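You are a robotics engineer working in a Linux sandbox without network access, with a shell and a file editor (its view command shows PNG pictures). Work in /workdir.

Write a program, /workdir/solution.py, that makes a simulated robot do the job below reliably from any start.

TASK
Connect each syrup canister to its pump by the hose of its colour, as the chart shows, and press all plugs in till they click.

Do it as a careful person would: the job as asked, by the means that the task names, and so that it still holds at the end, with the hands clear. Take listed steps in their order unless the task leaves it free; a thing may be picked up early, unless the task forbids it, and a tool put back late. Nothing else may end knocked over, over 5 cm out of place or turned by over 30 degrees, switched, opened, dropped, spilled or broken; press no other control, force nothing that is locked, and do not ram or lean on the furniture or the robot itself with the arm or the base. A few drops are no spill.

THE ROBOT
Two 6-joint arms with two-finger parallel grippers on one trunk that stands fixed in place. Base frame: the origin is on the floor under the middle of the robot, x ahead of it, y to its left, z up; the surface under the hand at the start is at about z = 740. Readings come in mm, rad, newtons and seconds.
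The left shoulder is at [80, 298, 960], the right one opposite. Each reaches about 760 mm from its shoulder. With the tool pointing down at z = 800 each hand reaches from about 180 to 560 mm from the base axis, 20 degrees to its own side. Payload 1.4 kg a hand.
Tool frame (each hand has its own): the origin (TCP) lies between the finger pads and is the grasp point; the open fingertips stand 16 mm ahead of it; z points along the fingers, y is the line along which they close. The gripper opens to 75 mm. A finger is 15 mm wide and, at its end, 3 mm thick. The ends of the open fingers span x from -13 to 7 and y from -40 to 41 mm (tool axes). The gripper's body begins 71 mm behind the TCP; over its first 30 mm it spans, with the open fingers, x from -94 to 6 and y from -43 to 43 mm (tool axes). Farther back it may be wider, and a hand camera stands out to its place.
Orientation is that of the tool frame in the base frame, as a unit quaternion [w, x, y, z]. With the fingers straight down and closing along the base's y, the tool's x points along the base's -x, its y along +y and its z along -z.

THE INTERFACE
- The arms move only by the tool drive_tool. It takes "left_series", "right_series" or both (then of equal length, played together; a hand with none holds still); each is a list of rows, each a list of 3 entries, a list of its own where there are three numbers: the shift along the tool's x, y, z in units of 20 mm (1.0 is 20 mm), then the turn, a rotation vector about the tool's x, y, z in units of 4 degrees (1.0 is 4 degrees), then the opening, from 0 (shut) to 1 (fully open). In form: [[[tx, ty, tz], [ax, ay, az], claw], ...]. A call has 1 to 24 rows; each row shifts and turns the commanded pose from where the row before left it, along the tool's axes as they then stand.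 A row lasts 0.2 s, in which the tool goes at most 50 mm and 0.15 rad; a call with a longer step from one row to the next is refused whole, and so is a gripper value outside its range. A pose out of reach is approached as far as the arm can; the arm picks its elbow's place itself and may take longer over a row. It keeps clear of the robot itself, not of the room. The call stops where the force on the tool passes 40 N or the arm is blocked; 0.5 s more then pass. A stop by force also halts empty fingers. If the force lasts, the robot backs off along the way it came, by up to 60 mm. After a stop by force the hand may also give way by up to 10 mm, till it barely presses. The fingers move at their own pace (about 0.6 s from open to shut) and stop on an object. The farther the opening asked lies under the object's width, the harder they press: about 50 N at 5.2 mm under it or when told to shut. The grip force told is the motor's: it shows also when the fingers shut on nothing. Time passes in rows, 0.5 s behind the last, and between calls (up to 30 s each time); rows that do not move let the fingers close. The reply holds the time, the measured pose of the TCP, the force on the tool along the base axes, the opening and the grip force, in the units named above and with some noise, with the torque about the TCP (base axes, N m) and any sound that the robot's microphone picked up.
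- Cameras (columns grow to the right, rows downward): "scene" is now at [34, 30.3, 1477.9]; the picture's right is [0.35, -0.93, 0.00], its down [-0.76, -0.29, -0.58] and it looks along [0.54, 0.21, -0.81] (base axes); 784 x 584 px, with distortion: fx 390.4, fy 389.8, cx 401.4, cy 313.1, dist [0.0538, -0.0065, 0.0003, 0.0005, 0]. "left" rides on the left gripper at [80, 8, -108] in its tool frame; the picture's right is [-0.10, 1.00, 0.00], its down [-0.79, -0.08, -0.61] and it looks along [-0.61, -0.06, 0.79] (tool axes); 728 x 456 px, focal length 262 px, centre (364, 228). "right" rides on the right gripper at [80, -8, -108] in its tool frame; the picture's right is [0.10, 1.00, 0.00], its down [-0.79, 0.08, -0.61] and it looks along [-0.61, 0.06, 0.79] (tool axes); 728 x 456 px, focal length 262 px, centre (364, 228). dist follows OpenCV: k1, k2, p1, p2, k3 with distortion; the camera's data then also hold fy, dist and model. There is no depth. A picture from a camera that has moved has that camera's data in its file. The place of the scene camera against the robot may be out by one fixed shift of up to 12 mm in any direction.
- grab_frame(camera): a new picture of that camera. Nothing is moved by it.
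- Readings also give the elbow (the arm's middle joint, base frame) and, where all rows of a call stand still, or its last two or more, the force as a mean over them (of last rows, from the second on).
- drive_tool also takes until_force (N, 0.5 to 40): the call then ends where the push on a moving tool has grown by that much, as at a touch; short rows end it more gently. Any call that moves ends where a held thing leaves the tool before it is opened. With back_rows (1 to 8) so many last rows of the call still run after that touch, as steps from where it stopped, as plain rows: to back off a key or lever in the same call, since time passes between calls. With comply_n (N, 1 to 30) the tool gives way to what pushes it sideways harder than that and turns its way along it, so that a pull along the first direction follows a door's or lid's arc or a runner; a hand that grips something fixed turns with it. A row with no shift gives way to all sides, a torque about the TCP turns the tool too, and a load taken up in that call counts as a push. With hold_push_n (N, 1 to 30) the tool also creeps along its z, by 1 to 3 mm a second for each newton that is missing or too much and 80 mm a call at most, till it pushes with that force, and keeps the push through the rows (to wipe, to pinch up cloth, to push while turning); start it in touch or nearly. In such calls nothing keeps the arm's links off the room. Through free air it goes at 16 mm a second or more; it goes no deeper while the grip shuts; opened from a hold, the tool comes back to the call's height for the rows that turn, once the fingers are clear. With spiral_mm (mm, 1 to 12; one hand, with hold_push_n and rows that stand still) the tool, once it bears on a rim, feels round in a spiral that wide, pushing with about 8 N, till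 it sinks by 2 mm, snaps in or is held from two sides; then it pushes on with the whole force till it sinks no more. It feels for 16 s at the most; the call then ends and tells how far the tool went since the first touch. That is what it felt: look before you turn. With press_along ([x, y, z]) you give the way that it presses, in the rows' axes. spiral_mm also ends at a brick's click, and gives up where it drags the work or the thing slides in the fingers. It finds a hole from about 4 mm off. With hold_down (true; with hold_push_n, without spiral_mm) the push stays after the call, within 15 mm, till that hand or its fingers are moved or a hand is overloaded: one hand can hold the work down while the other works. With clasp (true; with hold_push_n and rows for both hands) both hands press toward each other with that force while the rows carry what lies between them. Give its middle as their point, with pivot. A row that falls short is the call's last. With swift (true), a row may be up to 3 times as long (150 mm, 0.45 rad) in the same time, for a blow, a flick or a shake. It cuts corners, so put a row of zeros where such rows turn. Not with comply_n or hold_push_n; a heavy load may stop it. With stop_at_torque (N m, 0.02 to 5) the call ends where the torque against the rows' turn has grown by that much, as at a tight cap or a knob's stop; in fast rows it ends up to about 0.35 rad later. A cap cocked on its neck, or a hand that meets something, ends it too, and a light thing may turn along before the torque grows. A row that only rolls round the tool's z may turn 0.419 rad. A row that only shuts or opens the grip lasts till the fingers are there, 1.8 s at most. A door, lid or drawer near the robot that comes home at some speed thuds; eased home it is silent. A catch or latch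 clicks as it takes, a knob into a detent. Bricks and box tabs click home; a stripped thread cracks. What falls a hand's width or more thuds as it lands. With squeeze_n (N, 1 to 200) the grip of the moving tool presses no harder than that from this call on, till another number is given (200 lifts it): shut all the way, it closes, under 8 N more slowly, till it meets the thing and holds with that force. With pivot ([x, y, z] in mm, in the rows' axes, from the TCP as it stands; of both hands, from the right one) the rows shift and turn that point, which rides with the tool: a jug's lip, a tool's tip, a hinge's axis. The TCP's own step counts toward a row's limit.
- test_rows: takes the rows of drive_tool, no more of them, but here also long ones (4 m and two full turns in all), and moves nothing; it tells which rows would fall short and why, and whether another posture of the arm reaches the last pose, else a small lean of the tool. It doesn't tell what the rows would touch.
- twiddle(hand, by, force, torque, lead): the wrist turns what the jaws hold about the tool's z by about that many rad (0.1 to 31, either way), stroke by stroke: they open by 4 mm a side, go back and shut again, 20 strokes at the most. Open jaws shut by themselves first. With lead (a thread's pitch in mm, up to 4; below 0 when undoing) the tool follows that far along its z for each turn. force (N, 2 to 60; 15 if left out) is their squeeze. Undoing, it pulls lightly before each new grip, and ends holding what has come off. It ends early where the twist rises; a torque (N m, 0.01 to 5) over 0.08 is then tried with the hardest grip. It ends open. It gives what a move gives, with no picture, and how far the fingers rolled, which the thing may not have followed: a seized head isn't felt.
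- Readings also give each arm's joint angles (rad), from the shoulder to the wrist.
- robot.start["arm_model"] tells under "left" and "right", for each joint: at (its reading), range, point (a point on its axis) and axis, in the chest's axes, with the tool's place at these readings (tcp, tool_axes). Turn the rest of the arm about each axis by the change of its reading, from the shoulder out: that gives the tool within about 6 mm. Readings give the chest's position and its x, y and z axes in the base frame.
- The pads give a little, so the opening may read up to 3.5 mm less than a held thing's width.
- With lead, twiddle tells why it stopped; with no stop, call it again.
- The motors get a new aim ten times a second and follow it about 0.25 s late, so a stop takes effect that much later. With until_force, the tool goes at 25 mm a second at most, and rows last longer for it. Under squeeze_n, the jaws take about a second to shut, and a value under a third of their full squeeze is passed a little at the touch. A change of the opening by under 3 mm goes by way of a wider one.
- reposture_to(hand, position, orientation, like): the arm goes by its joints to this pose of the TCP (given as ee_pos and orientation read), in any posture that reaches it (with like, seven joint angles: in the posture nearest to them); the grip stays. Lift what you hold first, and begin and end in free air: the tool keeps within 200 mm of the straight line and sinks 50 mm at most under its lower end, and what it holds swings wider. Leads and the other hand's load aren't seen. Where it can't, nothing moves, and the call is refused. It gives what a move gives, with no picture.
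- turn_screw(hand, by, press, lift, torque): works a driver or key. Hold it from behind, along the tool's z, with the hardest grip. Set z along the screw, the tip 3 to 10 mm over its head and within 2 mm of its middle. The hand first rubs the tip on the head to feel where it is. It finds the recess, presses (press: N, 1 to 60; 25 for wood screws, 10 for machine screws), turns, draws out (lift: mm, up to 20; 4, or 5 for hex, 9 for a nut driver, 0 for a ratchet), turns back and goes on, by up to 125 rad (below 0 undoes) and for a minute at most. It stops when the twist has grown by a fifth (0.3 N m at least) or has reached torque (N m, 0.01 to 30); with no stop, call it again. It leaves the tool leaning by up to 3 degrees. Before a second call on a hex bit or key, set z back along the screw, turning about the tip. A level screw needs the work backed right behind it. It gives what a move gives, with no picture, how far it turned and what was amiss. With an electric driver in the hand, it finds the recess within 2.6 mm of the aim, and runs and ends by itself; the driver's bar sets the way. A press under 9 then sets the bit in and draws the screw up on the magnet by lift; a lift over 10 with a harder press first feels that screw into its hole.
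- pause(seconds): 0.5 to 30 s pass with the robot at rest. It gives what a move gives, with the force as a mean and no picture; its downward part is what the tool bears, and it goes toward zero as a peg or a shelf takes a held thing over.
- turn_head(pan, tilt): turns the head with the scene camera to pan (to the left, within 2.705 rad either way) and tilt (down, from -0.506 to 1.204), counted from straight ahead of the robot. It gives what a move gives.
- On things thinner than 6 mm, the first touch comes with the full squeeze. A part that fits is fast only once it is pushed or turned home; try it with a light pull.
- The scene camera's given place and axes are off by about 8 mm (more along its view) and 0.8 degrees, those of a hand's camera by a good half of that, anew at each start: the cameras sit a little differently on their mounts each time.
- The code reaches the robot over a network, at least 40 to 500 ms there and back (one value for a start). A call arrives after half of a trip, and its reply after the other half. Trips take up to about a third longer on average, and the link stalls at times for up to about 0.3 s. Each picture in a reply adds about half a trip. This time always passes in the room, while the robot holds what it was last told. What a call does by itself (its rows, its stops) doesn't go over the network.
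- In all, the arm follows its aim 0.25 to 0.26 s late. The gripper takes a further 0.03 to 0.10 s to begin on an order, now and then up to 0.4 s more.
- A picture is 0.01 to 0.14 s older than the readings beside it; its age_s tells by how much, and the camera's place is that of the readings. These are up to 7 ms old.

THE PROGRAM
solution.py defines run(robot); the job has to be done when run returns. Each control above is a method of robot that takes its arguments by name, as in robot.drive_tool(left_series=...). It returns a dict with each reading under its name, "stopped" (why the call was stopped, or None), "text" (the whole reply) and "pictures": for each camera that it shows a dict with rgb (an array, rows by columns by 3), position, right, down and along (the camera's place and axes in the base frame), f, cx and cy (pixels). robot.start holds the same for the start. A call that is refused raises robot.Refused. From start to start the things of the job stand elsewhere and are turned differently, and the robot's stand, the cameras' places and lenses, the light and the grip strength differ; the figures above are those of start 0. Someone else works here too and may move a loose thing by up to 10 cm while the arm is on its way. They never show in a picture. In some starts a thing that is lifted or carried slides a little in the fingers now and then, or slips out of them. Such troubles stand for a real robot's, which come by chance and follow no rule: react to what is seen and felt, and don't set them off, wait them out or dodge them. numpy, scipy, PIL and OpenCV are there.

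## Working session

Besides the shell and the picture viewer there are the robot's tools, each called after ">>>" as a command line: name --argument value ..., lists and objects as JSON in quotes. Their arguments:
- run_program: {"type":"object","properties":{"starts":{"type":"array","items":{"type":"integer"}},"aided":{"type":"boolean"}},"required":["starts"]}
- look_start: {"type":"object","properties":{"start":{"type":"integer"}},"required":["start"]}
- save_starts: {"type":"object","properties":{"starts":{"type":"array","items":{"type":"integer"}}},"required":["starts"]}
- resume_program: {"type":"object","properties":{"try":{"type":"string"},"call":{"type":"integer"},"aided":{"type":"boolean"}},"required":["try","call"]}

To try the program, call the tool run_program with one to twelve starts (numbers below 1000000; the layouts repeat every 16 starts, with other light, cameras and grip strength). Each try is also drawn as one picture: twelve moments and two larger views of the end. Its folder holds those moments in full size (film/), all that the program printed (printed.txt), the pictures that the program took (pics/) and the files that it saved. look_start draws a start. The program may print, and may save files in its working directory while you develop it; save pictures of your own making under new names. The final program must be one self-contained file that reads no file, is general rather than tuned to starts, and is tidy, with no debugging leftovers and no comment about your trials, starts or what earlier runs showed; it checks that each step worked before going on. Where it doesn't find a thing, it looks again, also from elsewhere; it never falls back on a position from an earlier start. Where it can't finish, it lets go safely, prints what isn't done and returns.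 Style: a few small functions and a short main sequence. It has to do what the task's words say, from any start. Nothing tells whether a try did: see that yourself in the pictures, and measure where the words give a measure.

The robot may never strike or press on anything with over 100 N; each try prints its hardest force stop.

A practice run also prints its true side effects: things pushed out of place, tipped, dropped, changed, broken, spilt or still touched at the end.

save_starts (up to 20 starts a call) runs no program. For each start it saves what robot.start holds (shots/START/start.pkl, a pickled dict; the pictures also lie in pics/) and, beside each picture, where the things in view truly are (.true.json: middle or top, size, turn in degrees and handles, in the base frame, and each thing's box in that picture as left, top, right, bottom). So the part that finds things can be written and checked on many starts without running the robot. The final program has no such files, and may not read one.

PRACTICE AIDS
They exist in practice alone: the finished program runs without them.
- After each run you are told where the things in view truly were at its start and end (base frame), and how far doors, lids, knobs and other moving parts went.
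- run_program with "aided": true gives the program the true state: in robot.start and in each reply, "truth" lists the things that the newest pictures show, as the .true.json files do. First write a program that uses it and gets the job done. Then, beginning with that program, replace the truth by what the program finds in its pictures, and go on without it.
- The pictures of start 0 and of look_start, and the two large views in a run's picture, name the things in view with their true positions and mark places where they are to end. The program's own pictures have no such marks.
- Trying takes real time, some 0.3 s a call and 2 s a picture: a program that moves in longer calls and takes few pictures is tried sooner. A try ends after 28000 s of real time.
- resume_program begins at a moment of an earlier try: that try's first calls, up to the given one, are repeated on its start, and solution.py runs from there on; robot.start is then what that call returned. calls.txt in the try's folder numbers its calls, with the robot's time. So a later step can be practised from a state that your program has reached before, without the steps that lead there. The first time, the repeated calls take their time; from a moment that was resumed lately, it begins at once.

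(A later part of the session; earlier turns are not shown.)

```bash
cd /workdir; cat dev/s5_arm.py; sed -n 1,300p dev/s6_job.py
```

```text
from s4_planning import *

# ---------------------------------------------------------------- moving an arm

class Arm:
    """One arm. Postures are true joint angles; aims and readings are those that its motors know."""

    def __init__(self, robot, side, room):
        self.robot, self.side, self.room = robot, side, room
        self.linkage, self.calibration = room.linkage[side], room.calibration
        self.play, self.heard, self.claw = 0.0, "", 75.0
        self.note(robot.start)
        self.aim = self.reading

    def note(self, reply):
        self.reply, self.opening = reply, reply[self.side + "_opening"]
        R = Rotation.from_quat(np.roll(reply[self.side + "_orientation"], -1)).as_matrix()
        self.reading = self.linkage.solve(pose(R, reply[self.side + "_ee_pos"]))
        heard = "".join(line for line in reply["text"].splitlines() if line.startswith("heard"))
        self.heard += heard
        if "pop" in heard:
            self.room.unsure.update(list(self.room.seated)[-1:])

    def error(self, q):
        return self.calibration.joint_error(self.side, q, self.play)

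    @property
    def q(self):
        return self.reading + self.error(self.reading)

    @property
    def tool(self):
        return self.linkage.tool(self.q)

    def solve(self, tool):
        q = self.linkage.solve(tool)
        if self.linkage.margin(q) < -0.05:
            raise Trouble(f"the {self.side} arm cannot reach that pose")
        return q

    def drive(self, aims, pace=40.0):
        """Leads the motors through aims, with rows of at most pace mm."""
        aims = np.array([self.aim, *aims])
        steps = np.array([gap(self.linkage.tool(a), self.linkage.tool(b)) + (abs(a - b).max(),) for a, b in zip(aims, aims[1:])])
        effort = np.cumsum(np.r_[0, (steps / [pace, 0.125, 0.18]).max(1) + 1e-6])
        ticks = np.linspace(0, effort[-1], int(effort[-1]) + 2)
        aims = np.column_stack([np.interp(ticks, effort, column) for column in aims.T])
        for first in range(0, len(aims) - 1, 24):
            self.send(aims[first:first + 25])

    def send(self, aims):
        poses = [self.linkage.tool(q) for q in aims]
        moves = [invert(A) @ B for A, B in zip(poses, poses[1:])]
        rows = [[list(D[:3, 3] / 20), list(np.degrees(turn_vector(D[:3, :3])) / 4), self.claw / 75] for D in moves]
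        try:
            self.note(self.robot.drive_tool(**{self.side + "_series": rows}))
        except self.robot.Refused as refusal:
            raise Trouble(f"a move of the {self.side} arm was refused: {refusal}")
        swing = [d for d in aims[-1, 0] - aims[:, 0] if abs(d) > 0.004]
        self.aim, self.play = aims[-1], -np.radians(0.1) * np.sign(swing[-1]) if swing else self.play
        amiss = [line for line in self.reply["text"].splitlines() if "out of reach" in line or "leant on" in line]
        if self.reply["stopped"] or amiss:
            self.give_up(f"the {self.side} arm was stopped: {self.reply['stopped'] or amiss[0]}")

    def give_up(self, reason):
        """Makes the pose that the arm has got to its commanded one, shuns it from now on, and reports the trouble."""
        self.aim, reply = self.reading, self.reply
        self.room.shunned[self.side].append(self.q)
        try:
            self.note(self.robot.reposture_to(hand=self.side, position=reply[self.side + "_ee_pos"],
                                              orientation=reply[self.side + "_orientation"], like=reply[self.side + "_joint angles"]))
        except self.robot.Refused:
            pass
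        raise Trouble(reason)

    def follow(self, path, pace=40.0):
        """Moves through postures in free air."""
        if path is None:
            raise Trouble(f"the {self.side} arm finds no free way")
        self.drive([q - self.error(q) for q in path], pace)
        miss, twist = gap(self.tool, self.linkage.tool(path[-1]))
        if miss > 22 or twist > 0.15:
            log('SHORT', self.reading, self.aim, self.reply[self.side + '_ft_force'], self.reply[self.side + '_joint angles'])  #dev
            self.give_up(f"the {self.side} arm fell {miss:.0f} mm short")

    def travel(self, q, claw):
        """Goes to a posture. The fingers narrow first, for the robot keeps clear of itself by the opening that it has."""
        self.grip(min(claw, self.claw))
        self.claw = claw
        self.follow(self.room.route(self.side, self.q, q, min(claw, 50)))

    def shift(self, *steps, pace=15.0):
        """Moves the hand by one shift after the other, turning it only where the wrist's range demands that."""
        path, key = [self.q], self.linkage.key(self.q)
        for step in steps:
            for part in np.linspace(0, 1, int(np.linalg.norm(step) / 20) + 2)[1:]:
                q = self.linkage.reach(path[-1], key + np.r_[part * step, 0, 0, 0])
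                path += [q] if self.linkage.margin(q) > 0 else []
            key[:3] += step
        self.follow(path, pace)

    def settle(self, q, point):
        """Works against the joints' friction till a point of the tool is where it would be in the posture q."""
        for _ in range(4):
            if np.linalg.norm(self.linkage.jacobian(q, point) @ (q - self.q)) > 0.9:
                self.drive([self.aim + np.clip(q - self.q, -0.03, 0.03)])

    def grip(self, claw):
        if claw != self.claw:
            self.claw = claw
            self.drive([self.aim])

    def squeeze(self, force):
        self.note(self.robot.drive_tool(**{self.side + "_series": 3 * [[[0, 0, 0], [0, 0, 0], 0]]}, squeeze_n=force))

    def look(self):
        shot = Shot(self.side, self.robot.grab_frame(camera=self.side)["pictures"][self.side], self.play)
        self.calibration.place(shot)
        return shot

    def way_back(self, tool):
        """The shift that draws the hand back along its fingers, from under the hoses, as far as there is room."""
        shifts = [-length * tool[:3, 2] for length in (80, 50, 25)]
        return next((s for s in shifts if self.room.strain(self.side, self.linkage.solve(shifted(tool, s)), 26) < np.inf), 15 * UP)

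    def back_off(self):
        self.grip(max(self.claw, 26))
        self.shift(self.way_back(self.tool), 35 * UP)

    def park(self):
        """Lets go, and takes the hand back, up and aside, out of the scene camera's view."""
        out = 1 if self.side == "left" else -1
        q = self.solve(frame(-UP, [0, -out, 0], [110, 560 * out, 1010]))
        for move in 4 * [self.back_off, lambda: self.travel(q, self.claw)]:
            try:
                if abs(q - self.q).max() > 0.1:
                    move()
            except Trouble as trouble:
                print(trouble)
from s5_arm import *

# ---------------------------------------------------------------- the steps of the job

MOST_STEPS = 50


def calibration_views(arm):
    """Roomy postures in which the hand's camera sees the doser's marks, with what these would tell."""
    calibration, random, views = arm.calibration, np.random.default_rng(0), []
    lens = Shot(arm.side, arm.robot.start["pictures"][arm.side])
    for _ in range(4000):
        bearing, pitch, roll = random.uniform([-1.3, -1.1, -1.2], [1.3, 0.5, 1.2])
        R = turn(bearing * UP) @ turn([0, pitch, 0]) @ turn(roll * np.cos(pitch) ** 2 * UP) @ np.diag([-1, 1, -1])
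        tool = pose(R, calibration.doser[:3, 3] + random.uniform([-170, -300, 50], [100, 300, 230]))
        q = arm.linkage.solve(tool)
        if arm.linkage.margin(q) < 0.15:
            continue
        T = tool @ calibration.mount[arm.side]
        marks = calibration.facing(T)
        pixels = lens.project(apply(calibration.doser, MARKS[marks]), T)
        across, down = abs(pixels[:, 0] - lens.centre[0]), pixels[:, 1] - lens.centre[1]
        marks = marks[lens.inside(pixels, 20) & ((down < -40) | (across > 210) | ((across < 50) & (down < 70)))]
        if len(marks) >= 6 and arm.room.strain(arm.side, q, 75, 50) == 0:
            J = lens.sensitivity(apply(calibration.doser, MARKS[marks]), T).reshape(-1, 6)
            known = np.linalg.inv(calibration.SHAKE + np.linalg.inv(J.T @ J / calibration.PIXEL ** 2 + 1e-3 * np.eye(6)))
            G = calibration.camera(arm.side, T)[1]
            views.append((q, len(marks) >= 10 and {0, 5} <= set(marks % 6), G, known))
        if len(views) == 120:
            break
    return views


def calibrate(arm):
    """Looks at the doser from the postures that tell most about the arm's errors."""
    calibration, views, shots, learnt = arm.calibration, calibration_views(arm), [], 0

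    def worth(view):
        q, whole, G, known = view
        gain = np.linalg.slogdet(np.eye(6) + known @ G @ calibration.covariance @ G.T)[1]
        return gain - 0.3 * abs(q - arm.q).max() + 100 * (whole and not learnt)

    while learnt < 7 and len(shots) < 14 and views:
        q = views.pop(int(np.argmax([worth(view) for view in views])))[0]
        try:
            arm.travel(q, 75)
        except Trouble as trouble:
            log('calibrate', trouble)  #dev
            continue
        shots.append(arm.look())
        learnt += calibration.learn(shots[-1])
        log('view', arm.side, q, len(shots[-1].marks))  #dev
    if learnt < 4:
        raise Trouble(f"the {arm.side} hand's camera does not find the doser")
    calibration.learn_fingertips(arm.side, shots)


def viewpoints(arm, point, depths, turns=()):
    """Postures in which the hand's camera has a point in the clear part of its picture, each with the camera's pose."""
    mount, upright = arm.calibration.mount[arm.side], frame(-UP, arm.linkage.base - point, 0)
    turns = [*turns] + [upright @ pose(turn([0, pitch, 0]) @ turn(roll * UP), 0)
                        for pitch in (-0.4, 0, 0.4) for roll in (-1, -0.5, 0, 0.5, 1)]
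    for T, aside, ahead, depth in itertools.product(turns, (-120, 0, 120), (-25, -60, -90), depths):
        tool = pose(T[:3, :3], point - T[:3, :3] @ apply(mount, [aside, ahead, depth]))
        q = arm.linkage.solve(tool)
        if arm.linkage.margin(q) > 0.1:
            yield q, tool @ mount


def best_view(arm, options, then=None):
    """The cheapest of these postures, with its strain, that a free way leads to, and from it on to another; or None."""
    room, thickets, rated = arm.room, arm.room.thickets(), []
    for cost, q in sorted(options, key=lambda o: o[0]):
        if len(rated) < 8 or cost < rated[7][0]:
            cost += room.strain(arm.side, q, 40, 35) + room.tangle(arm.side, q, thickets) / 15
            rated = sorted(rated + [(cost, q)], key=lambda o: o[0])
    for cost, q in rated[:8]:
        if cost < np.inf and room.route(arm.side, arm.q, q, 40) and (then is None or room.route(arm.side, q, then, 40)):
            return q
    return None


def look_at(arms, points, depths):
    """A picture in which the points show as large as can be, taken by the nearest hand that can do that."""
    for arm in sorted(arms, key=lambda a: np.linalg.norm(points.mean(0) - a.linkage.base)):
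        options = []
        for q, T in viewpoints(arm, points.mean(0), depths):
            across, down, depth = apply(invert(T), points).T
            if (abs(across) < 1.1 * depth).all() and (abs(down / depth + 0.4) < 0.33).all():
                size = min((T[2, 3] - points[:, 2]) / np.linalg.norm(points - T[:3, 3], axis=1) / depth)
                options.append((5 * arm.room.hides(points.mean(0) + 15 * UP, T[:3, 3]) - 900 * size, q))
        q = best_view(arm, options)
        if q is not None:
            arm.travel(q, 40)
            shot = arm.look()
            arm.calibration.learn(shot)
            arm.park()
            return shot
    raise Trouble("no hand finds a place to look from")


def side_view(arm, plan):
    """A roomy posture from which the hand's camera sees the plug well aside of how it will see it from the hover."""
    centre, pin, hover, options = plan.plug.centre, plan.plug.pin, hover_tool(plan.grasp), []
    for q, T in viewpoints(arm, centre, (175, 230), [hover]):
        sight, angle = T[:3, 3] - centre, parallax(plan.plug, T[:3, 3], (hover @ arm.calibration.mount[arm.side])[:3, 3])
        if angle > 0.4 and abs(unit(sight) @ pin) < 0.75:
            cost = 5 * arm.room.hides(centre, T[:3, 3]) + np.linalg.norm(sight) / 80 - 2 * min(angle, 0.65)
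            options.append((cost + abs(q - plan.grasp.q).max() / 2, q))
    q = best_view(arm, options, arm.solve(hover))
    return arm.solve(hover) if q is None else q


def loose_plugs(room, shot, colour, near=None):
    return find_plugs(shot, colour, room.calibration.doser, room.sockets_of(colour), near)


def plug_near(room, shot, colour, expected):
    """The likeliest plug within 150 mm of a place, or None."""
    options = [(np.linalg.norm(p.centre - expected) - 150 * p.quality, p) for p in loose_plugs(room, shot, colour, expected)
               if np.linalg.norm(p.centre - expected) < 150]
    return cheapest(options, (0, None))[1]


def fit_to_both(shots, colour, plugs, table):
    """The plug that fits two pictures best, given how it looks in each."""
    guesses = [p for p in plugs if p] + ([triangulate(shots, plugs)] if all(plugs) else [])
    fits = [fit_plug(shots, colour, guess, table) for guess in guesses if -10 < guess.centre[2] - table < 200]
    return max(fits, key=lambda p: p.quality, default=Plug(None, None, 0))


def look_from_aside(arm, colour, plan, earlier):
    """A picture from aside, the plug as that alone shows it, and the plug as it fits an earlier picture too."""
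    arm.travel(side_view(arm, plan), plan.grasp.opening + 12)
    aside = arm.room.sort_colours(arm.look())
    first = plug_near(arm.room, aside, colour, plan.plug.centre)
    plug = fit_to_both([earlier, aside], colour, [plan.plug, first], arm.calibration.table)
    log('side view', first, plug, shot=aside, plug=plug)  #dev
    return aside, first, plug if plug.quality > 0.6 else first


def look_twice(arm, planner, plan, earlier):
    """Looks at the plug from aside and from above. Gives the plan for it as it lies, with the hand over it, and both
    pictures; what does not lie as expected is noted."""
    room, colour, table, expected = arm.room, planner.colour, arm.calibration.table, plan.plug.centre
    (aside, first, plug), above = look_from_aside(arm, colour, plan, earlier), None
    for looks in range(4):
        if plug is None or plug.quality < 0.45:
            room.corrections[colour].append((expected, None))
            raise Trouble(f"no {colour} plug lies where one was expected")
        room.loose_ends[colour] = plug.centre
        plan = planner.revised(plan, plug)
        log('revised', plan)  #dev
        if plan.cost == np.inf:
            break
        miss, twist = gap(hover_tool(plan.grasp), arm.tool)
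        if above and miss < 15 and twist < 0.3:
            return plan, aside, above
        arm.travel(arm.solve(hover_tool(plan.grasp)), plan.grasp.opening + 12)
        if looks == 3 and plug.quality > 0.75:
            return plan, aside, above
        above = room.sort_colours(arm.look())
        plug = fit_plug([aside, above], colour, plug, table)
        if plug.quality < 0.72:
            other = fit_to_both([aside, above], colour, [first, plug_near(room, above, colour, plan.plug.centre)], table)
            plug = max(plug, other, key=lambda p: p.quality)
        log('top view', plug, shot=above, plug=plug)  #dev
    room.corrections[colour].append((expected, plug))
    raise Trouble(f"the {arm.side} hand cannot take the {colour} plug as it lies")


def examine(arm, planner, plan, scene):
    """The plan for the plug as it truly lies. Pictures that disagree, or that are too much alike, are taken anew."""
    plan, aside, above = look_twice(arm, planner, plan, scene)
    if plan.plug.quality < 0.8 or parallax(plan.plug, aside.T[:3, 3], above.T[:3, 3]) < 0.27:
        log('AGAIN', plan.plug, parallax(plan.plug, aside.T[:3, 3], above.T[:3, 3]))  #dev
        plan = look_twice(arm, planner, plan, above)[0]
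    return plan


def holds_plug(arm):
    return arm.claw == 0 and HELD_OPENING - 2 < arm.opening < HELD_OPENING + 2.5


def check_grip(arm):
    if not holds_plug(arm):
        raise Trouble(f"the {arm.side} hand does not hold a plug: its opening is {arm.opening:.1f} mm")


def pick_up(arm, grasp):
    """Takes a plug; gives its frame in the tool's, as the fingers have come to lie."""
    tool, middle = grasp.place @ invert(grasp.held), grasp.held[:3, 3]
    near, low = (arm.solve(shifted(tool, height * upward(tool))) for height in (9, -1.5))

    def too_high():
        return apply(arm.tool, middle)[2] - grasp.place[2, 3]

    arm.grip(grasp.opening)
    arm.follow([arm.solve(shifted(tool, 30 * upward(tool))), near], 15)
    arm.settle(near, middle)
    arm.drive([arm.aim + low - near], 6)
    for _ in range(3):
        if too_high() > 1.2:
            arm.drive([arm.aim + 0.8 * (low - arm.q)], 6)
    log('down', (arm.tool @ grasp.held)[:3, 3] - grasp.place[:3, 3])  #dev
    if too_high() > 4.5 + (grasp.opening - HELD_OPENING) / 2 * abs(grasp.place[2, 1]):
        arm.give_up("something lies in the way of the fingers")
    arm.grip(0)
    log('shut', arm.opening, (arm.tool @ grasp.held)[:3, 3] - grasp.place[:3, 3])  #dev
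    if not holds_plug(arm):
        arm.give_up(f"the {arm.side} hand has missed the plug")
    held = shifted(grasp.held, (apply(invert(arm.tool), grasp.place[:3, 3]) - middle) * [1, 0, 1])
    arm.shift(HOVER * upward(tool))
    check_grip(arm)
    return held


def grip_in_socket(arm, grasp):
    """Grips a plug that stands in a socket, coming from behind."""
    tool = grasp.place @ invert(grasp.held)
    arm.travel(arm.solve(shifted(tool, arm.way_back(tool) + 20 * UP)), 34)
    arm.follow([arm.solve(shifted(tool, arm.way_back(tool) / 4)), grasp.q], 10)
    arm.settle(grasp.q, grasp.held[:3, 3])
    arm.grip(0)
    log('gripped', arm.opening)  #dev
    check_grip(arm)


def draw_up(arm, held):
    """Pulls the held plug up from a socket, no harder than that takes."""
    tool, q = arm.tool, arm.q
    above = arm.solve(shifted(tool, 25 * UP))
    for force in (0, 6, 10, 14, 18):
        arm.drive([above - arm.error(above) - arm.linkage.give(q, held, force)], 12)
        log('pull', force, (arm.tool @ held)[2, 3] - (tool @ held)[2, 3], arm.opening, arm.reply[arm.side + '_ft_force'])  #dev
        check_grip(arm)
        if (arm.tool @ held)[2, 3] > (tool @ held)[2, 3] + 15:
            return arm.follow([arm.solve(shifted(tool, HOVER * UP))])
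    arm.give_up("the plug does not come out of its socket")


def carry(arm, planner, plan, bend=0):
    """Takes the held plug to the hover over its goal. If it is lost on the way, its hose may be caught."""
    try:
        if planner.colour in arm.room.snagged and planner.anchor is None:
            arm.follow(planner.unhook(arm.side, arm.q), 15)
        arm.follow(planner.carry(plan, arm.q, bend), 28)
        check_grip(arm)
    except Trouble:
        if not holds_plug(arm):
            arm.room.snagged.add(planner.colour)
        raise
    arm.room.snagged.discard(planner.colour)


def lay_down(arm, planner, plan):
    arm.room.bent.add(planner.colour)
    carry(arm, planner, plan)
    arm.follow([arm.solve(shifted(plan.goal.place @ invert(plan.goal.held), height * UP)) for height in (25, 1)], 12)
    arm.grip(28)


class Insertion:
    """Feels for a socket with the pin of the held plug, and presses the plug home. Places are counted from the
    socket's rim: ahead of the hand, aside, and down."""

    FUNNEL, USUAL = 2.2, 2.0
    SPOTS = np.mgrid[-9:16:0.5, -5:5.1:0.5].reshape(2, -1).T
    CHANCE = np.prod((1 + ((SPOTS - [USUAL, 0]) / [3, 3]) ** 2) ** [-0.8, -3.5], axis=1)

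    def __init__(self, arm, colour, socket, plan):
        shot = arm.look()
        arm.calibration.learn(shot)
        farther = protrusion(shot, colour, shot.correction @ arm.tool @ plan.goal.held)
        self.arm, self.angle, self.give, self.entry = arm, plan.angle, np.zeros(6), None
        self.held = plan.goal.held @ pose(np.eye(3), farther * UP)
        self.place = invert(shot.correction) @ pose(plan.goal.place[:3, :3], arm.room.socket(socket) + GRIP_FRONT * UP)
        log('hover', shot.marks, self.place[:3, 3] - plan.goal.place[:3, 3], farther, shot=shot, held=self.held, tool=arm.tool)  #dev

    def posture(self, spot, depth):
        """The posture with the pin's tip at a place."""
        return self.arm.solve(self.place @ pose(np.eye(3), [*spot, depth - PIN_LENGTH]) @ invert(self.held))

    def where(self):
        """The place of the pin's tip; the links bend under the push."""
        bend = self.arm.calibration.x[Calibration.SAG[self.arm.side]] * STIFFNESS * self.give
        tool = self.arm.linkage.tool(self.arm.q - bend)
        return apply(invert(self.place) @ tool @ self.held, PIN_LENGTH * UP)

    def press(self, spot, depths, force, lag=0.0):
        """Moves the pin through the depths, and leans on it at the last."""
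        postures = [self.posture(spot, depth) for depth in depths]
        self.give = self.arm.linkage.give(postures[-1], self.held, force)
        aims = [q - self.arm.error(q) + lag for q in postures]
        self.arm.drive(aims[:-1] + [aims[-1] + self.give], 6 if len(depths) > 1 else 15)
        log('press', force, self.where(), self.arm.reply[self.arm.side + '_ft_force'], self.clicked)  #dev
        check_grip(self.arm)

    @property
    def clicked(self):
```

```bash
cd /workdir; sed -n 300,620p dev/s6_job.py
```

```text
    def clicked(self):
        return self.arm.heard.rfind("snap") > self.arm.heard.rfind("pop")

    @property
    def tipped(self):
        """Whether the hand has wandered since the pin went in, as it does when the plug turns over in the fingers."""
        return np.linalg.norm(self.where()[:2] - self.entry) > 4.8

    def probe(self, spot):
        """Whether the pin goes in at a spot. It comes down slowly, so that the joints lag evenly."""
        arm, (*here, depth) = self.arm, self.where()
        self.give = np.zeros(6)
        arm.follow([self.posture(here, min(depth, -12)), self.posture(spot, -19)], 15)
        arm.follow([self.posture(spot, -7)], 5)
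        log('probe', spot, self.where())  #dev
        self.press(spot, (2, 9), 5, arm.aim - arm.reading)
        self.entry = self.where()[:2]
        if 2.2 < self.where()[2] < 5.5 and not self.clicked:
            self.press(self.entry, [12], 9)
        return self.clicked or self.where()[2] > 3.4

    def find(self):
        """Probes where the socket most likely is, given where the pin has met the rim so far. A rim that is met too
        early tells that the plug sticks out farther than was seen."""
        chance, drift, self.arm.heard = self.CHANCE, np.zeros(2), ""
        for _ in range(20):
            spot = self.SPOTS[(np.exp(-(distances(self.SPOTS, self.SPOTS) / self.FUNNEL) ** 4) @ chance).argmax()]
            if self.probe(spot - drift):
                return
            *met, depth = self.where()
            drift = np.clip(drift + 0.6 * (met - spot), [-5, -3], [5, 3])
            if depth < -2.2:
                self.held, chance = self.held @ pose(np.eye(3), (0.8 - depth) * UP), self.CHANCE
            chance = chance * (1 - 0.85 * np.exp(-(np.linalg.norm(self.SPOTS - met, axis=1) / self.FUNNEL) ** 4))
        self.arm.give_up("the pin does not find the socket")

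    def straighten(self):
        """A socket that is found far ahead tells that the plug leans back. With the grip eased, the hand goes back
        over the socket, and the plug turns upright between the fingers."""
        x, y, depth = self.where()
        if self.clicked or x < self.USUAL + 3.5:
            return
        spot = aim = np.array([self.USUAL + 0.35 * (x - self.USUAL), y])
        log('STRAIGHTEN', self.where())  #dev
        self.arm.squeeze(5)
        try:
            for _ in range(3):
                self.press(aim, [depth + 2], 4)
                aim = aim + 0.7 * (spot - self.where()[:2])
        finally:
            self.arm.squeeze(200)
        self.entry = self.where()[:2]

    def regrip(self):
        """Lets the plug stand in the socket, and grips it anew, upright and a little higher."""
        spot = np.maximum(self.where()[:2] / 2, [0.5, -np.inf])
        self.held = plug_in_hand(self.angle)
        self.arm.grip(24)
        self.arm.follow([self.posture(spot, -8), self.posture(spot, 6.5)], 8)
        self.arm.settle(self.posture(spot, 6.5), self.held[:3, 3])
        self.arm.grip(0)
        self.entry = self.where()[:2]
        log('regrip', self.where(), self.arm.opening)  #dev
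        check_grip(self.arm)

    def press_home(self):
        """Presses harder and harder till the plug clicks. One that sticks is gripped anew."""
        for strongest in (19, 22, 22):
            spot = self.where()[:2]
            for force in (9, 11, 13, 16, 19, 22):
                if force <= strongest and not (self.clicked or self.tipped):
                    self.press(spot, [PIN_LENGTH + 3], force)
            stands, self.give = self.where()[2] > 6.5 and not self.tipped, np.zeros(6)
            self.arm.drive([self.arm.reading], 25)
            if self.clicked or not stands:
                break
            self.regrip()
        if not self.clicked:
            self.arm.give_up("the plug does not click")


class Job:
    def __init__(self, robot):
        self.robot, self.calibration = robot, Calibration(robot.start)
        self.room = Room(self.calibration)
        self.arms = {side: Arm(robot, side, self.room) for side in SIDES}
        self.wanted, self.colour = {}, None
        self.failures, self.misses, self.redone = Counter(), Counter(), Counter()

    def clear_hands(self):
        for arm in self.arms.values():
            arm.park()

    def scene(self):
        """A scene picture with both hands out of the way."""
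        self.clear_hands()
        shot = Shot("scene", self.robot.grab_frame(camera="scene")["pictures"]["scene"])
        self.calibration.place(shot)
        return shot

    def find_things(self):
        """Finds the doser, the chart and the table, and turns the head if they are not all in view."""
        pan, tilt = self.robot.start["head pan, tilt"]
        for more_pan, more_tilt in ((0, -0.15), (0.35, 0), (-0.35, 0), (0, 0.15), (0, 0)):
            try:
                shot = self.scene()
                self.calibration.begin(find_doser(shot))
                self.calibration.learn(shot)
                return self.room.map_out(shot)
            except Trouble as trouble:
                print(trouble)
                self.robot.turn_head(pan=pan + more_pan, tilt=min(tilt + more_tilt, 1.2))
        raise Trouble("the doser and its chart are not found")

    def calibrate_arms(self):
        for arm in self.arms.values():
            calibrate(arm)
            arm.park()

    def read_chart(self):
        """Pairs the chart's numbers with those at the pumps and its names with those on the lids, by their looks."""
        digits, names = np.zeros((6, 6)), np.zeros((6, 6))
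        for depths in ((115, 135, 160), (150, 175), (190,)):
            scene = self.scene()
            rows = self.room.map_out(scene)
            digits += compare_digits(scene, rows, self.calibration.doser)
            for lids in ([0, 1, 2], [3, 4, 5]):
                close_up = look_at(self.arms.values(), apply(self.calibration.doser, LID_NAMES[lids]), depths)
                names[:, lids] += compare_names(scene, rows, self.calibration.doser, close_up, lids)
            (pumps, lead), (canisters, other_lead) = pair_up(digits), pair_up(names)
            log('chart', list(rows), pumps, canisters, lead, other_lead, np.diag(names), cal=self.calibration.x.copy(), outline=self.room.outline)  #dev
            if min(lead, other_lead) > 0.08:
                self.wanted = {colour: (int(pump), 6 + int(canister)) for colour, pump, canister in zip(rows, pumps, canisters)}
                return
        raise Trouble("the chart cannot be read")

    def survey(self):
        """A scene picture, from which the places of the hoses are noted, and the sockets that have come empty."""
        room = self.room
        shot = room.sort_colours(self.scene())
        spots = dark_spots(shot.rgb)
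        room.hoses = {colour: hose_places(shot, colour, self.calibration.table) for colour in HUES}
        for socket, colour in list(room.seated.items()):
            if not stands_in(shot, colour, room.socket(socket), spots):
                print(f"a {colour} plug has come out of its socket")
                del room.seated[socket]
                room.unsure.clear()
        self.calibration.covered, room.loose_ends = list(room.seated), {}
        log('survey', room.seated, room.unsure, shot=shot)  #dev
        return shot

    def pictures(self, scene):
        """The scene picture, and then those that the hands take at both ends of the doser."""
        yield scene
        for y in (250, -250):
            try:
                yield self.room.sort_colours(look_at(self.arms.values(), apply(self.calibration.doser, [[-70, y, -DOSER_HEIGHT]]), [260]))
            except Trouble as trouble:
                print(trouble)
                self.clear_hands()

    def unfinished(self):
        return [c for c, sockets in self.wanted.items() if any(s not in self.room.seated or s in self.room.unsure for s in sockets)]

    def planner(self, colour):
        return Planner(self.room, colour, [socket for socket in self.wanted[colour] if socket not in self.room.seated])

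    def reluctance(self, colour, scene):
        """A hose that is begun comes first, then one that lies on top, and one that goes to a middle canister."""
        if self.room.sockets_of(colour):
            return 4 * self.failures[colour] - 30
        return 4 * self.failures[colour] + 5 * lies_under(scene, colour) + abs(self.wanted[colour][1] - 8.5)

    def choose(self, shot, queue):
        """The loose plug in a picture that is best taken next, as its cost, its planner, its plan and the picture."""
        best = np.inf, None, NO_PLAN, shot
        for reluctance, colour in queue:
            if reluctance + 1 < best[0] and len(self.room.sockets_of(colour)) < 2:
                planner, corrections = self.planner(colour), self.room.corrections[colour][::-1]
                for plug in loose_plugs(self.room, shot, colour):
                    plug = next((better for at, better in corrections if np.linalg.norm(at - plug.centre) < 15), plug)
                    if plug:
                        plan, doubt = planner.best(plug), 30 * max(0, 0.8 - plug.quality)
                        cost = reluctance + plan.cost + doubt + self.room.clutter(plug, colour) + planner.outlook(plug)
                        log('candidate', colour, plug, plan, round(self.room.clutter(plug, colour), 1), round(planner.outlook(plug), 1))  #dev
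                        best = cheapest([best, (cost, planner, plan, shot)], best)
        return best

    def find_plug(self, scene, queue):
        """The planner, the plan and the picture for the next plug; an awkward one is taken only if no better one shows."""
        best = None
        for shot in self.pictures(scene):
            best = cheapest([best, self.choose(shot, queue)])
            if best and best[2].cost < 12:
                break
        return best and best[1:]

    def bring(self, planner, plan, shot):
        """Takes a loose plug to its socket and presses it in, or moves it to a stage."""
        arm, room, self.colour = self.arms[plan.side], self.room, planner.colour
        self.robot.colour = planner.colour  #dev
        log('CHOSEN', planner.colour, planner.socket, plan)  #dev
        bend, room.loose_ends = room.bend(plan.plug, self.colour), {self.colour: plan.plug.centre}
        plan = examine(arm, planner, plan, shot)
        room.loose_ends, room.corrections[self.colour] = {}, []
        if planner.carry(plan, arm.q, bend) is None:
            room.shunned[arm.side].append(plan.goal.q)
            raise Trouble(f"the {arm.side} arm would find no free way with the {self.colour} plug")
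        self.deliver(arm, planner, plan._replace(goal=plan.goal._replace(held=pick_up(arm, plan.grasp))), bend)

    def deliver(self, arm, planner, plan, bend=0):
        """Takes the held plug to its goal. If it will not go into its socket, it is laid down at a stage or put back."""
        if not plan.seats:
            return lay_down(arm, planner, plan)
        try:
            carry(arm, planner, plan, bend)
            self.insert(arm, planner.socket, plan)
        except Trouble as trouble:
            self.room.bent.add(self.colour)
            if not holds_plug(arm):
                raise
            print(trouble)
            self.take_out(arm, plan, planner.socket)
            back = plan._replace(cost=100, goal=plan.grasp, seats=False)
            lay_down(arm, planner, planner.staging(arm.side, plan.plug, plan.angle, plan.grasp, best=back))
            raise Trouble(f"the {self.colour} plug is laid down again")

    def insert(self, arm, socket, plan):
        """Finds the socket and presses the plug in; till it has clicked, it counts as unsure."""
        insertion = Insertion(arm, self.colour, socket, plan)
        insertion.find()
        self.room.seated[socket] = self.colour
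        self.room.unsure.add(socket)
        insertion.straighten()
        insertion.press_home()
        self.room.unsure.discard(socket)
        self.misses[self.colour] = 0
        log('SEATED', self.colour, socket)  #dev

    def take_out(self, arm, plan, socket):
        draw_up(arm, plan.grasp.held)
        self.room.seated.pop(socket, None)
        self.room.unsure.discard(socket)

    def redo(self, socket):
        """Takes a plug out and seats it again, with its hose laid out anew; every third time it is laid down instead."""
        self.redone[self.colour] += 1
        course = self.room.course(socket)
        del self.room.seated[socket]
        planner = self.planner(self.colour)
        plan = planner.pulling(socket, course, self.redone[self.colour] % 3 > 0)
        self.room.seated[socket] = self.colour
        log('UNPLUG', self.colour, socket, round(np.degrees(course)), plan, plan.grasp and np.degrees(np.arctan2(*plan.grasp.place[1::-1, 0])).round())  #dev
        if plan.cost == np.inf:
            raise Trouble(f"no hand can take the {self.colour} plug out")
        arm = self.arms[plan.side]
        grip_in_socket(arm, plan.grasp)
        self.take_out(arm, plan, socket)
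        self.deliver(arm, planner, plan)
        self.failures[self.colour] += 1

    def step(self, scene):
        """Brings on the hose that is next in turn. One whose second end cannot be had is begun anew."""
        queue = sorted((self.reluctance(colour, scene), colour) for colour in self.unfinished())
        self.colour = queue[0][1]
        self.robot.colour = self.colour  #dev
        plugged = self.room.sockets_of(self.colour)
        unsure = [socket for socket in plugged if socket in self.room.unsure]
        if not unsure and not (plugged and self.misses[self.colour] >= 3):
            found = self.find_plug(scene, queue[:1] if plugged else queue)
            if found:
                return self.bring(*found)
            self.room.snagged.add(self.colour)
        self.room.corrections[self.colour] = []
        if not plugged:
            raise Trouble("no loose plug is seen within reach")
        self.redo((unsure or plugged)[0])

    def connect_all(self):
        for _ in range(MOST_STEPS):
            scene = self.survey()
            if not self.unfinished():
                return
            try:
                self.step(scene)
            except Exception as trouble:
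                if not isinstance(trouble, Trouble): log('CRASH', __import__('traceback').format_exc())  #dev
                print(trouble)
                self.failures[self.colour] += 1
                self.misses[self.colour] += 1

    def report(self):
        missing = self.unfinished() if self.wanted else list(HUES)
        print("not connected: " + ", ".join(missing) if missing else "all six hoses are connected, and all plugs have clicked")


def run(robot):
    robot = Spy(robot)  #dev
    job = Job(robot)
    try:
        job.find_things()
        job.calibrate_arms()
        job.read_chart()
        job.connect_all()
    except Exception as trouble:
        if not isinstance(trouble, Trouble): log('CRASH', __import__('traceback').format_exc())  #dev
        print(trouble)
    job.clear_hands()
    job.report()
```

```bash
cd /workdir; cat dev/t_room.py dev/t_n3.py dev/t_n.py; grep -n "HOUSING\s*=\|CANISTERS\s*=\|RACK\s*=" dev/s*.py; cat dev/p.py | head -50
```

```text
from t_notes import *
from dev_fmt import *
import s4_planning, s6_job, time
s4_planning.log=s6_job.log=lambda *a,**k:None
def room_at(run,pic,seated={},bent=()):
    N=notes(run); c=calib(run,N); room=Room(c); sv=[n for n in N if n['tag']=='survey']
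    room.map_out(shot_of(sv[0])); s=room.sort_colours(shot_of([n for n in sv if n['pic']==pic][0]))
    room.hoses={col:hose_places(s,col,c.table) for col in HUES}
    room.seated=dict(seated); room.bent=set(bent); return room,s
def why(room,side,q,opening=12):
    if q is None: return 'none'
    L=room.linkage[side]; centres,radii,P=room.balls(side,q,opening); D=apply(invert(room.calibration.doser),centres)
    g={'own':box_gaps(centres,ROBOT)-radii,'house':box_gaps(D,np.array([HOUSING,CANISTERS,RACK]))-radii,'chart':box_gaps(D,room.chart[None])-radii,'table':centres[:,2]-radii-room.calibration.table,'upper':distances(centres[:-2],np.linspace(P[1],P[2],6)).min(1)-42-radii[:-2]}
    return 'm%.2f '%L.margin(q)+' '.join('%s %d@%d'%(k,v.min(),v.argmin()) for k,v in g.items() if v.min()<15)+' lee %.0f'%room.leeway(side,q,opening)
from t_room import *
run='025_start25'; room,s=room_at(run,47); c=room.calibration
calls=[l.split() for l in open(f'../runs/{run}/calls.txt')]; grabs=[int(x[0]) for x in calls if len(x)>3 and x[3]=='grab_frame']
files=[f for f in sorted(glob.glob(f'../runs/{run}/pics/*.png'),key=lambda f:int(os.path.basename(f).split('_')[0])) if not os.path.basename(f).startswith('000')]
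m=dict(zip(grabs,files))
for pic in (76,190):
    f=m[pic]; j=json.load(open(f[:-4]+'.json')); j=j.get('camera',j) if isinstance(j.get('camera'),dict) else j
    j['rgb']=cv2.imread(f)[...,::-1]; sh=Shot('left',j); c.place(sh); room.sort_colours(sh); pl=Planner(room,'blue',[5,10])
    for plug in loose_plugs(room,sh,'blue'): print(pic,fmt(plug),fmt(pl.best(plug)))
from t_room import *
W=dict(yellow=(2, 6), orange=(0, 7), green=(4, 8), red=(1, 9), blue=(5, 10), purple=(3, 11))
def P(x,y,z,yaw,dip): return Plug(np.array([x,y,z],float),pin_direction(*np.radians([yaw,dip])),1)
room,s=room_at('025_start21',220,{3:'purple',11:'purple',4:'green',8:'green',0:'orange'})
t=time.time(); pl=Planner(room,'orange',[7]); print(dict(zip(np.degrees(COURSES).round().astype(int).tolist(),pl.second_ends.round(1).tolist())),time.time()-t)
print(fmt(pl.best(P(265,-20,757,-118,54))),time.time()-t)
del room.seated[0]
for c in (-103,-144,-160,178,150,-9):
    pl=Planner(room,'orange',[0,7]); p=pl.pulling(0,np.radians(c),True); a=room.linkage[p.side].solve(hover_tool(p.grasp)); w=pl.carry(p,a,0)
    print(c,fmt(p),np.degrees(np.arctan2(*p.grasp.place[1::-1,0])).round(),w and max(room.linkage[p.side].tool(q)[2,3] for q in w).round(),round(time.time()-t))
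for run,pic in (('025_start21',49),('025_start25',47)):
    room,s=room_at(run,pic)
    for col in W:
        pl=Planner(room,col,list(W[col])); t=time.time()
        for plug in loose_plugs(room,s,col): print(col,fmt(plug),room.bend(plug,col),fmt(pl.best(plug)),round(pl.outlook(plug),1),round(time.time()-t))
dev/s3_vision.py:10:HOUSING = np.array([[-51, -172, -60], [36, 172, 0]])
dev/s3_vision.py:11:CANISTERS = np.array([[64, -166, -60], [117, 166, 64]])
dev/s3_vision.py:12:RACK = np.array([[36, -195, -60], [135, 195, -45]])
# montage of the program's pictures by the log's p-number: p.py COLS run:pic:pic run:pic ...
import sys,glob,os,cv2,numpy as np
cols=int(sys.argv[1]); ims=[]
for arg in sys.argv[2:]:
    run,*pics=arg.split(':'); d=f'/workdir/runs/{run}'
    calls=[l.split() for l in open(d+'/calls.txt')]; grabs=[int(c[0]) for c in calls if len(c)>3 and c[3]=='grab_frame']
    files=[f for f in sorted(glob.glob(d+'/pics/*.png'),key=lambda f:int(os.path.basename(f).split('_')[0])) if not os.path.basename(f).startswith('000')]
    m=dict(zip(grabs,files))
    for n in pics:
        f=m[int(n)] if n!='e' else [f for f in files if 'scene' in f][-1]; im=cv2.imread(f)
        if 'scene' in f: im=cv2.resize(im[205:433,215:579],(728,456),interpolation=cv2.INTER_CUBIC)
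        cv2.putText(im,run[4:]+' '+n,(5,20),0,.7,(255,0,255),2); ims.append(im)
ims+= [ims[0]*0]*(-len(ims)%cols)
m=np.vstack([np.hstack(ims[i:i+cols]) for i in range(0,len(ims),cols)])
if cols>2: m=cv2.resize(m,None,fx=2.4/cols,fy=2.4/cols,interpolation=cv2.INTER_AREA)
cv2.imwrite('/tmp/m.png',m)
```

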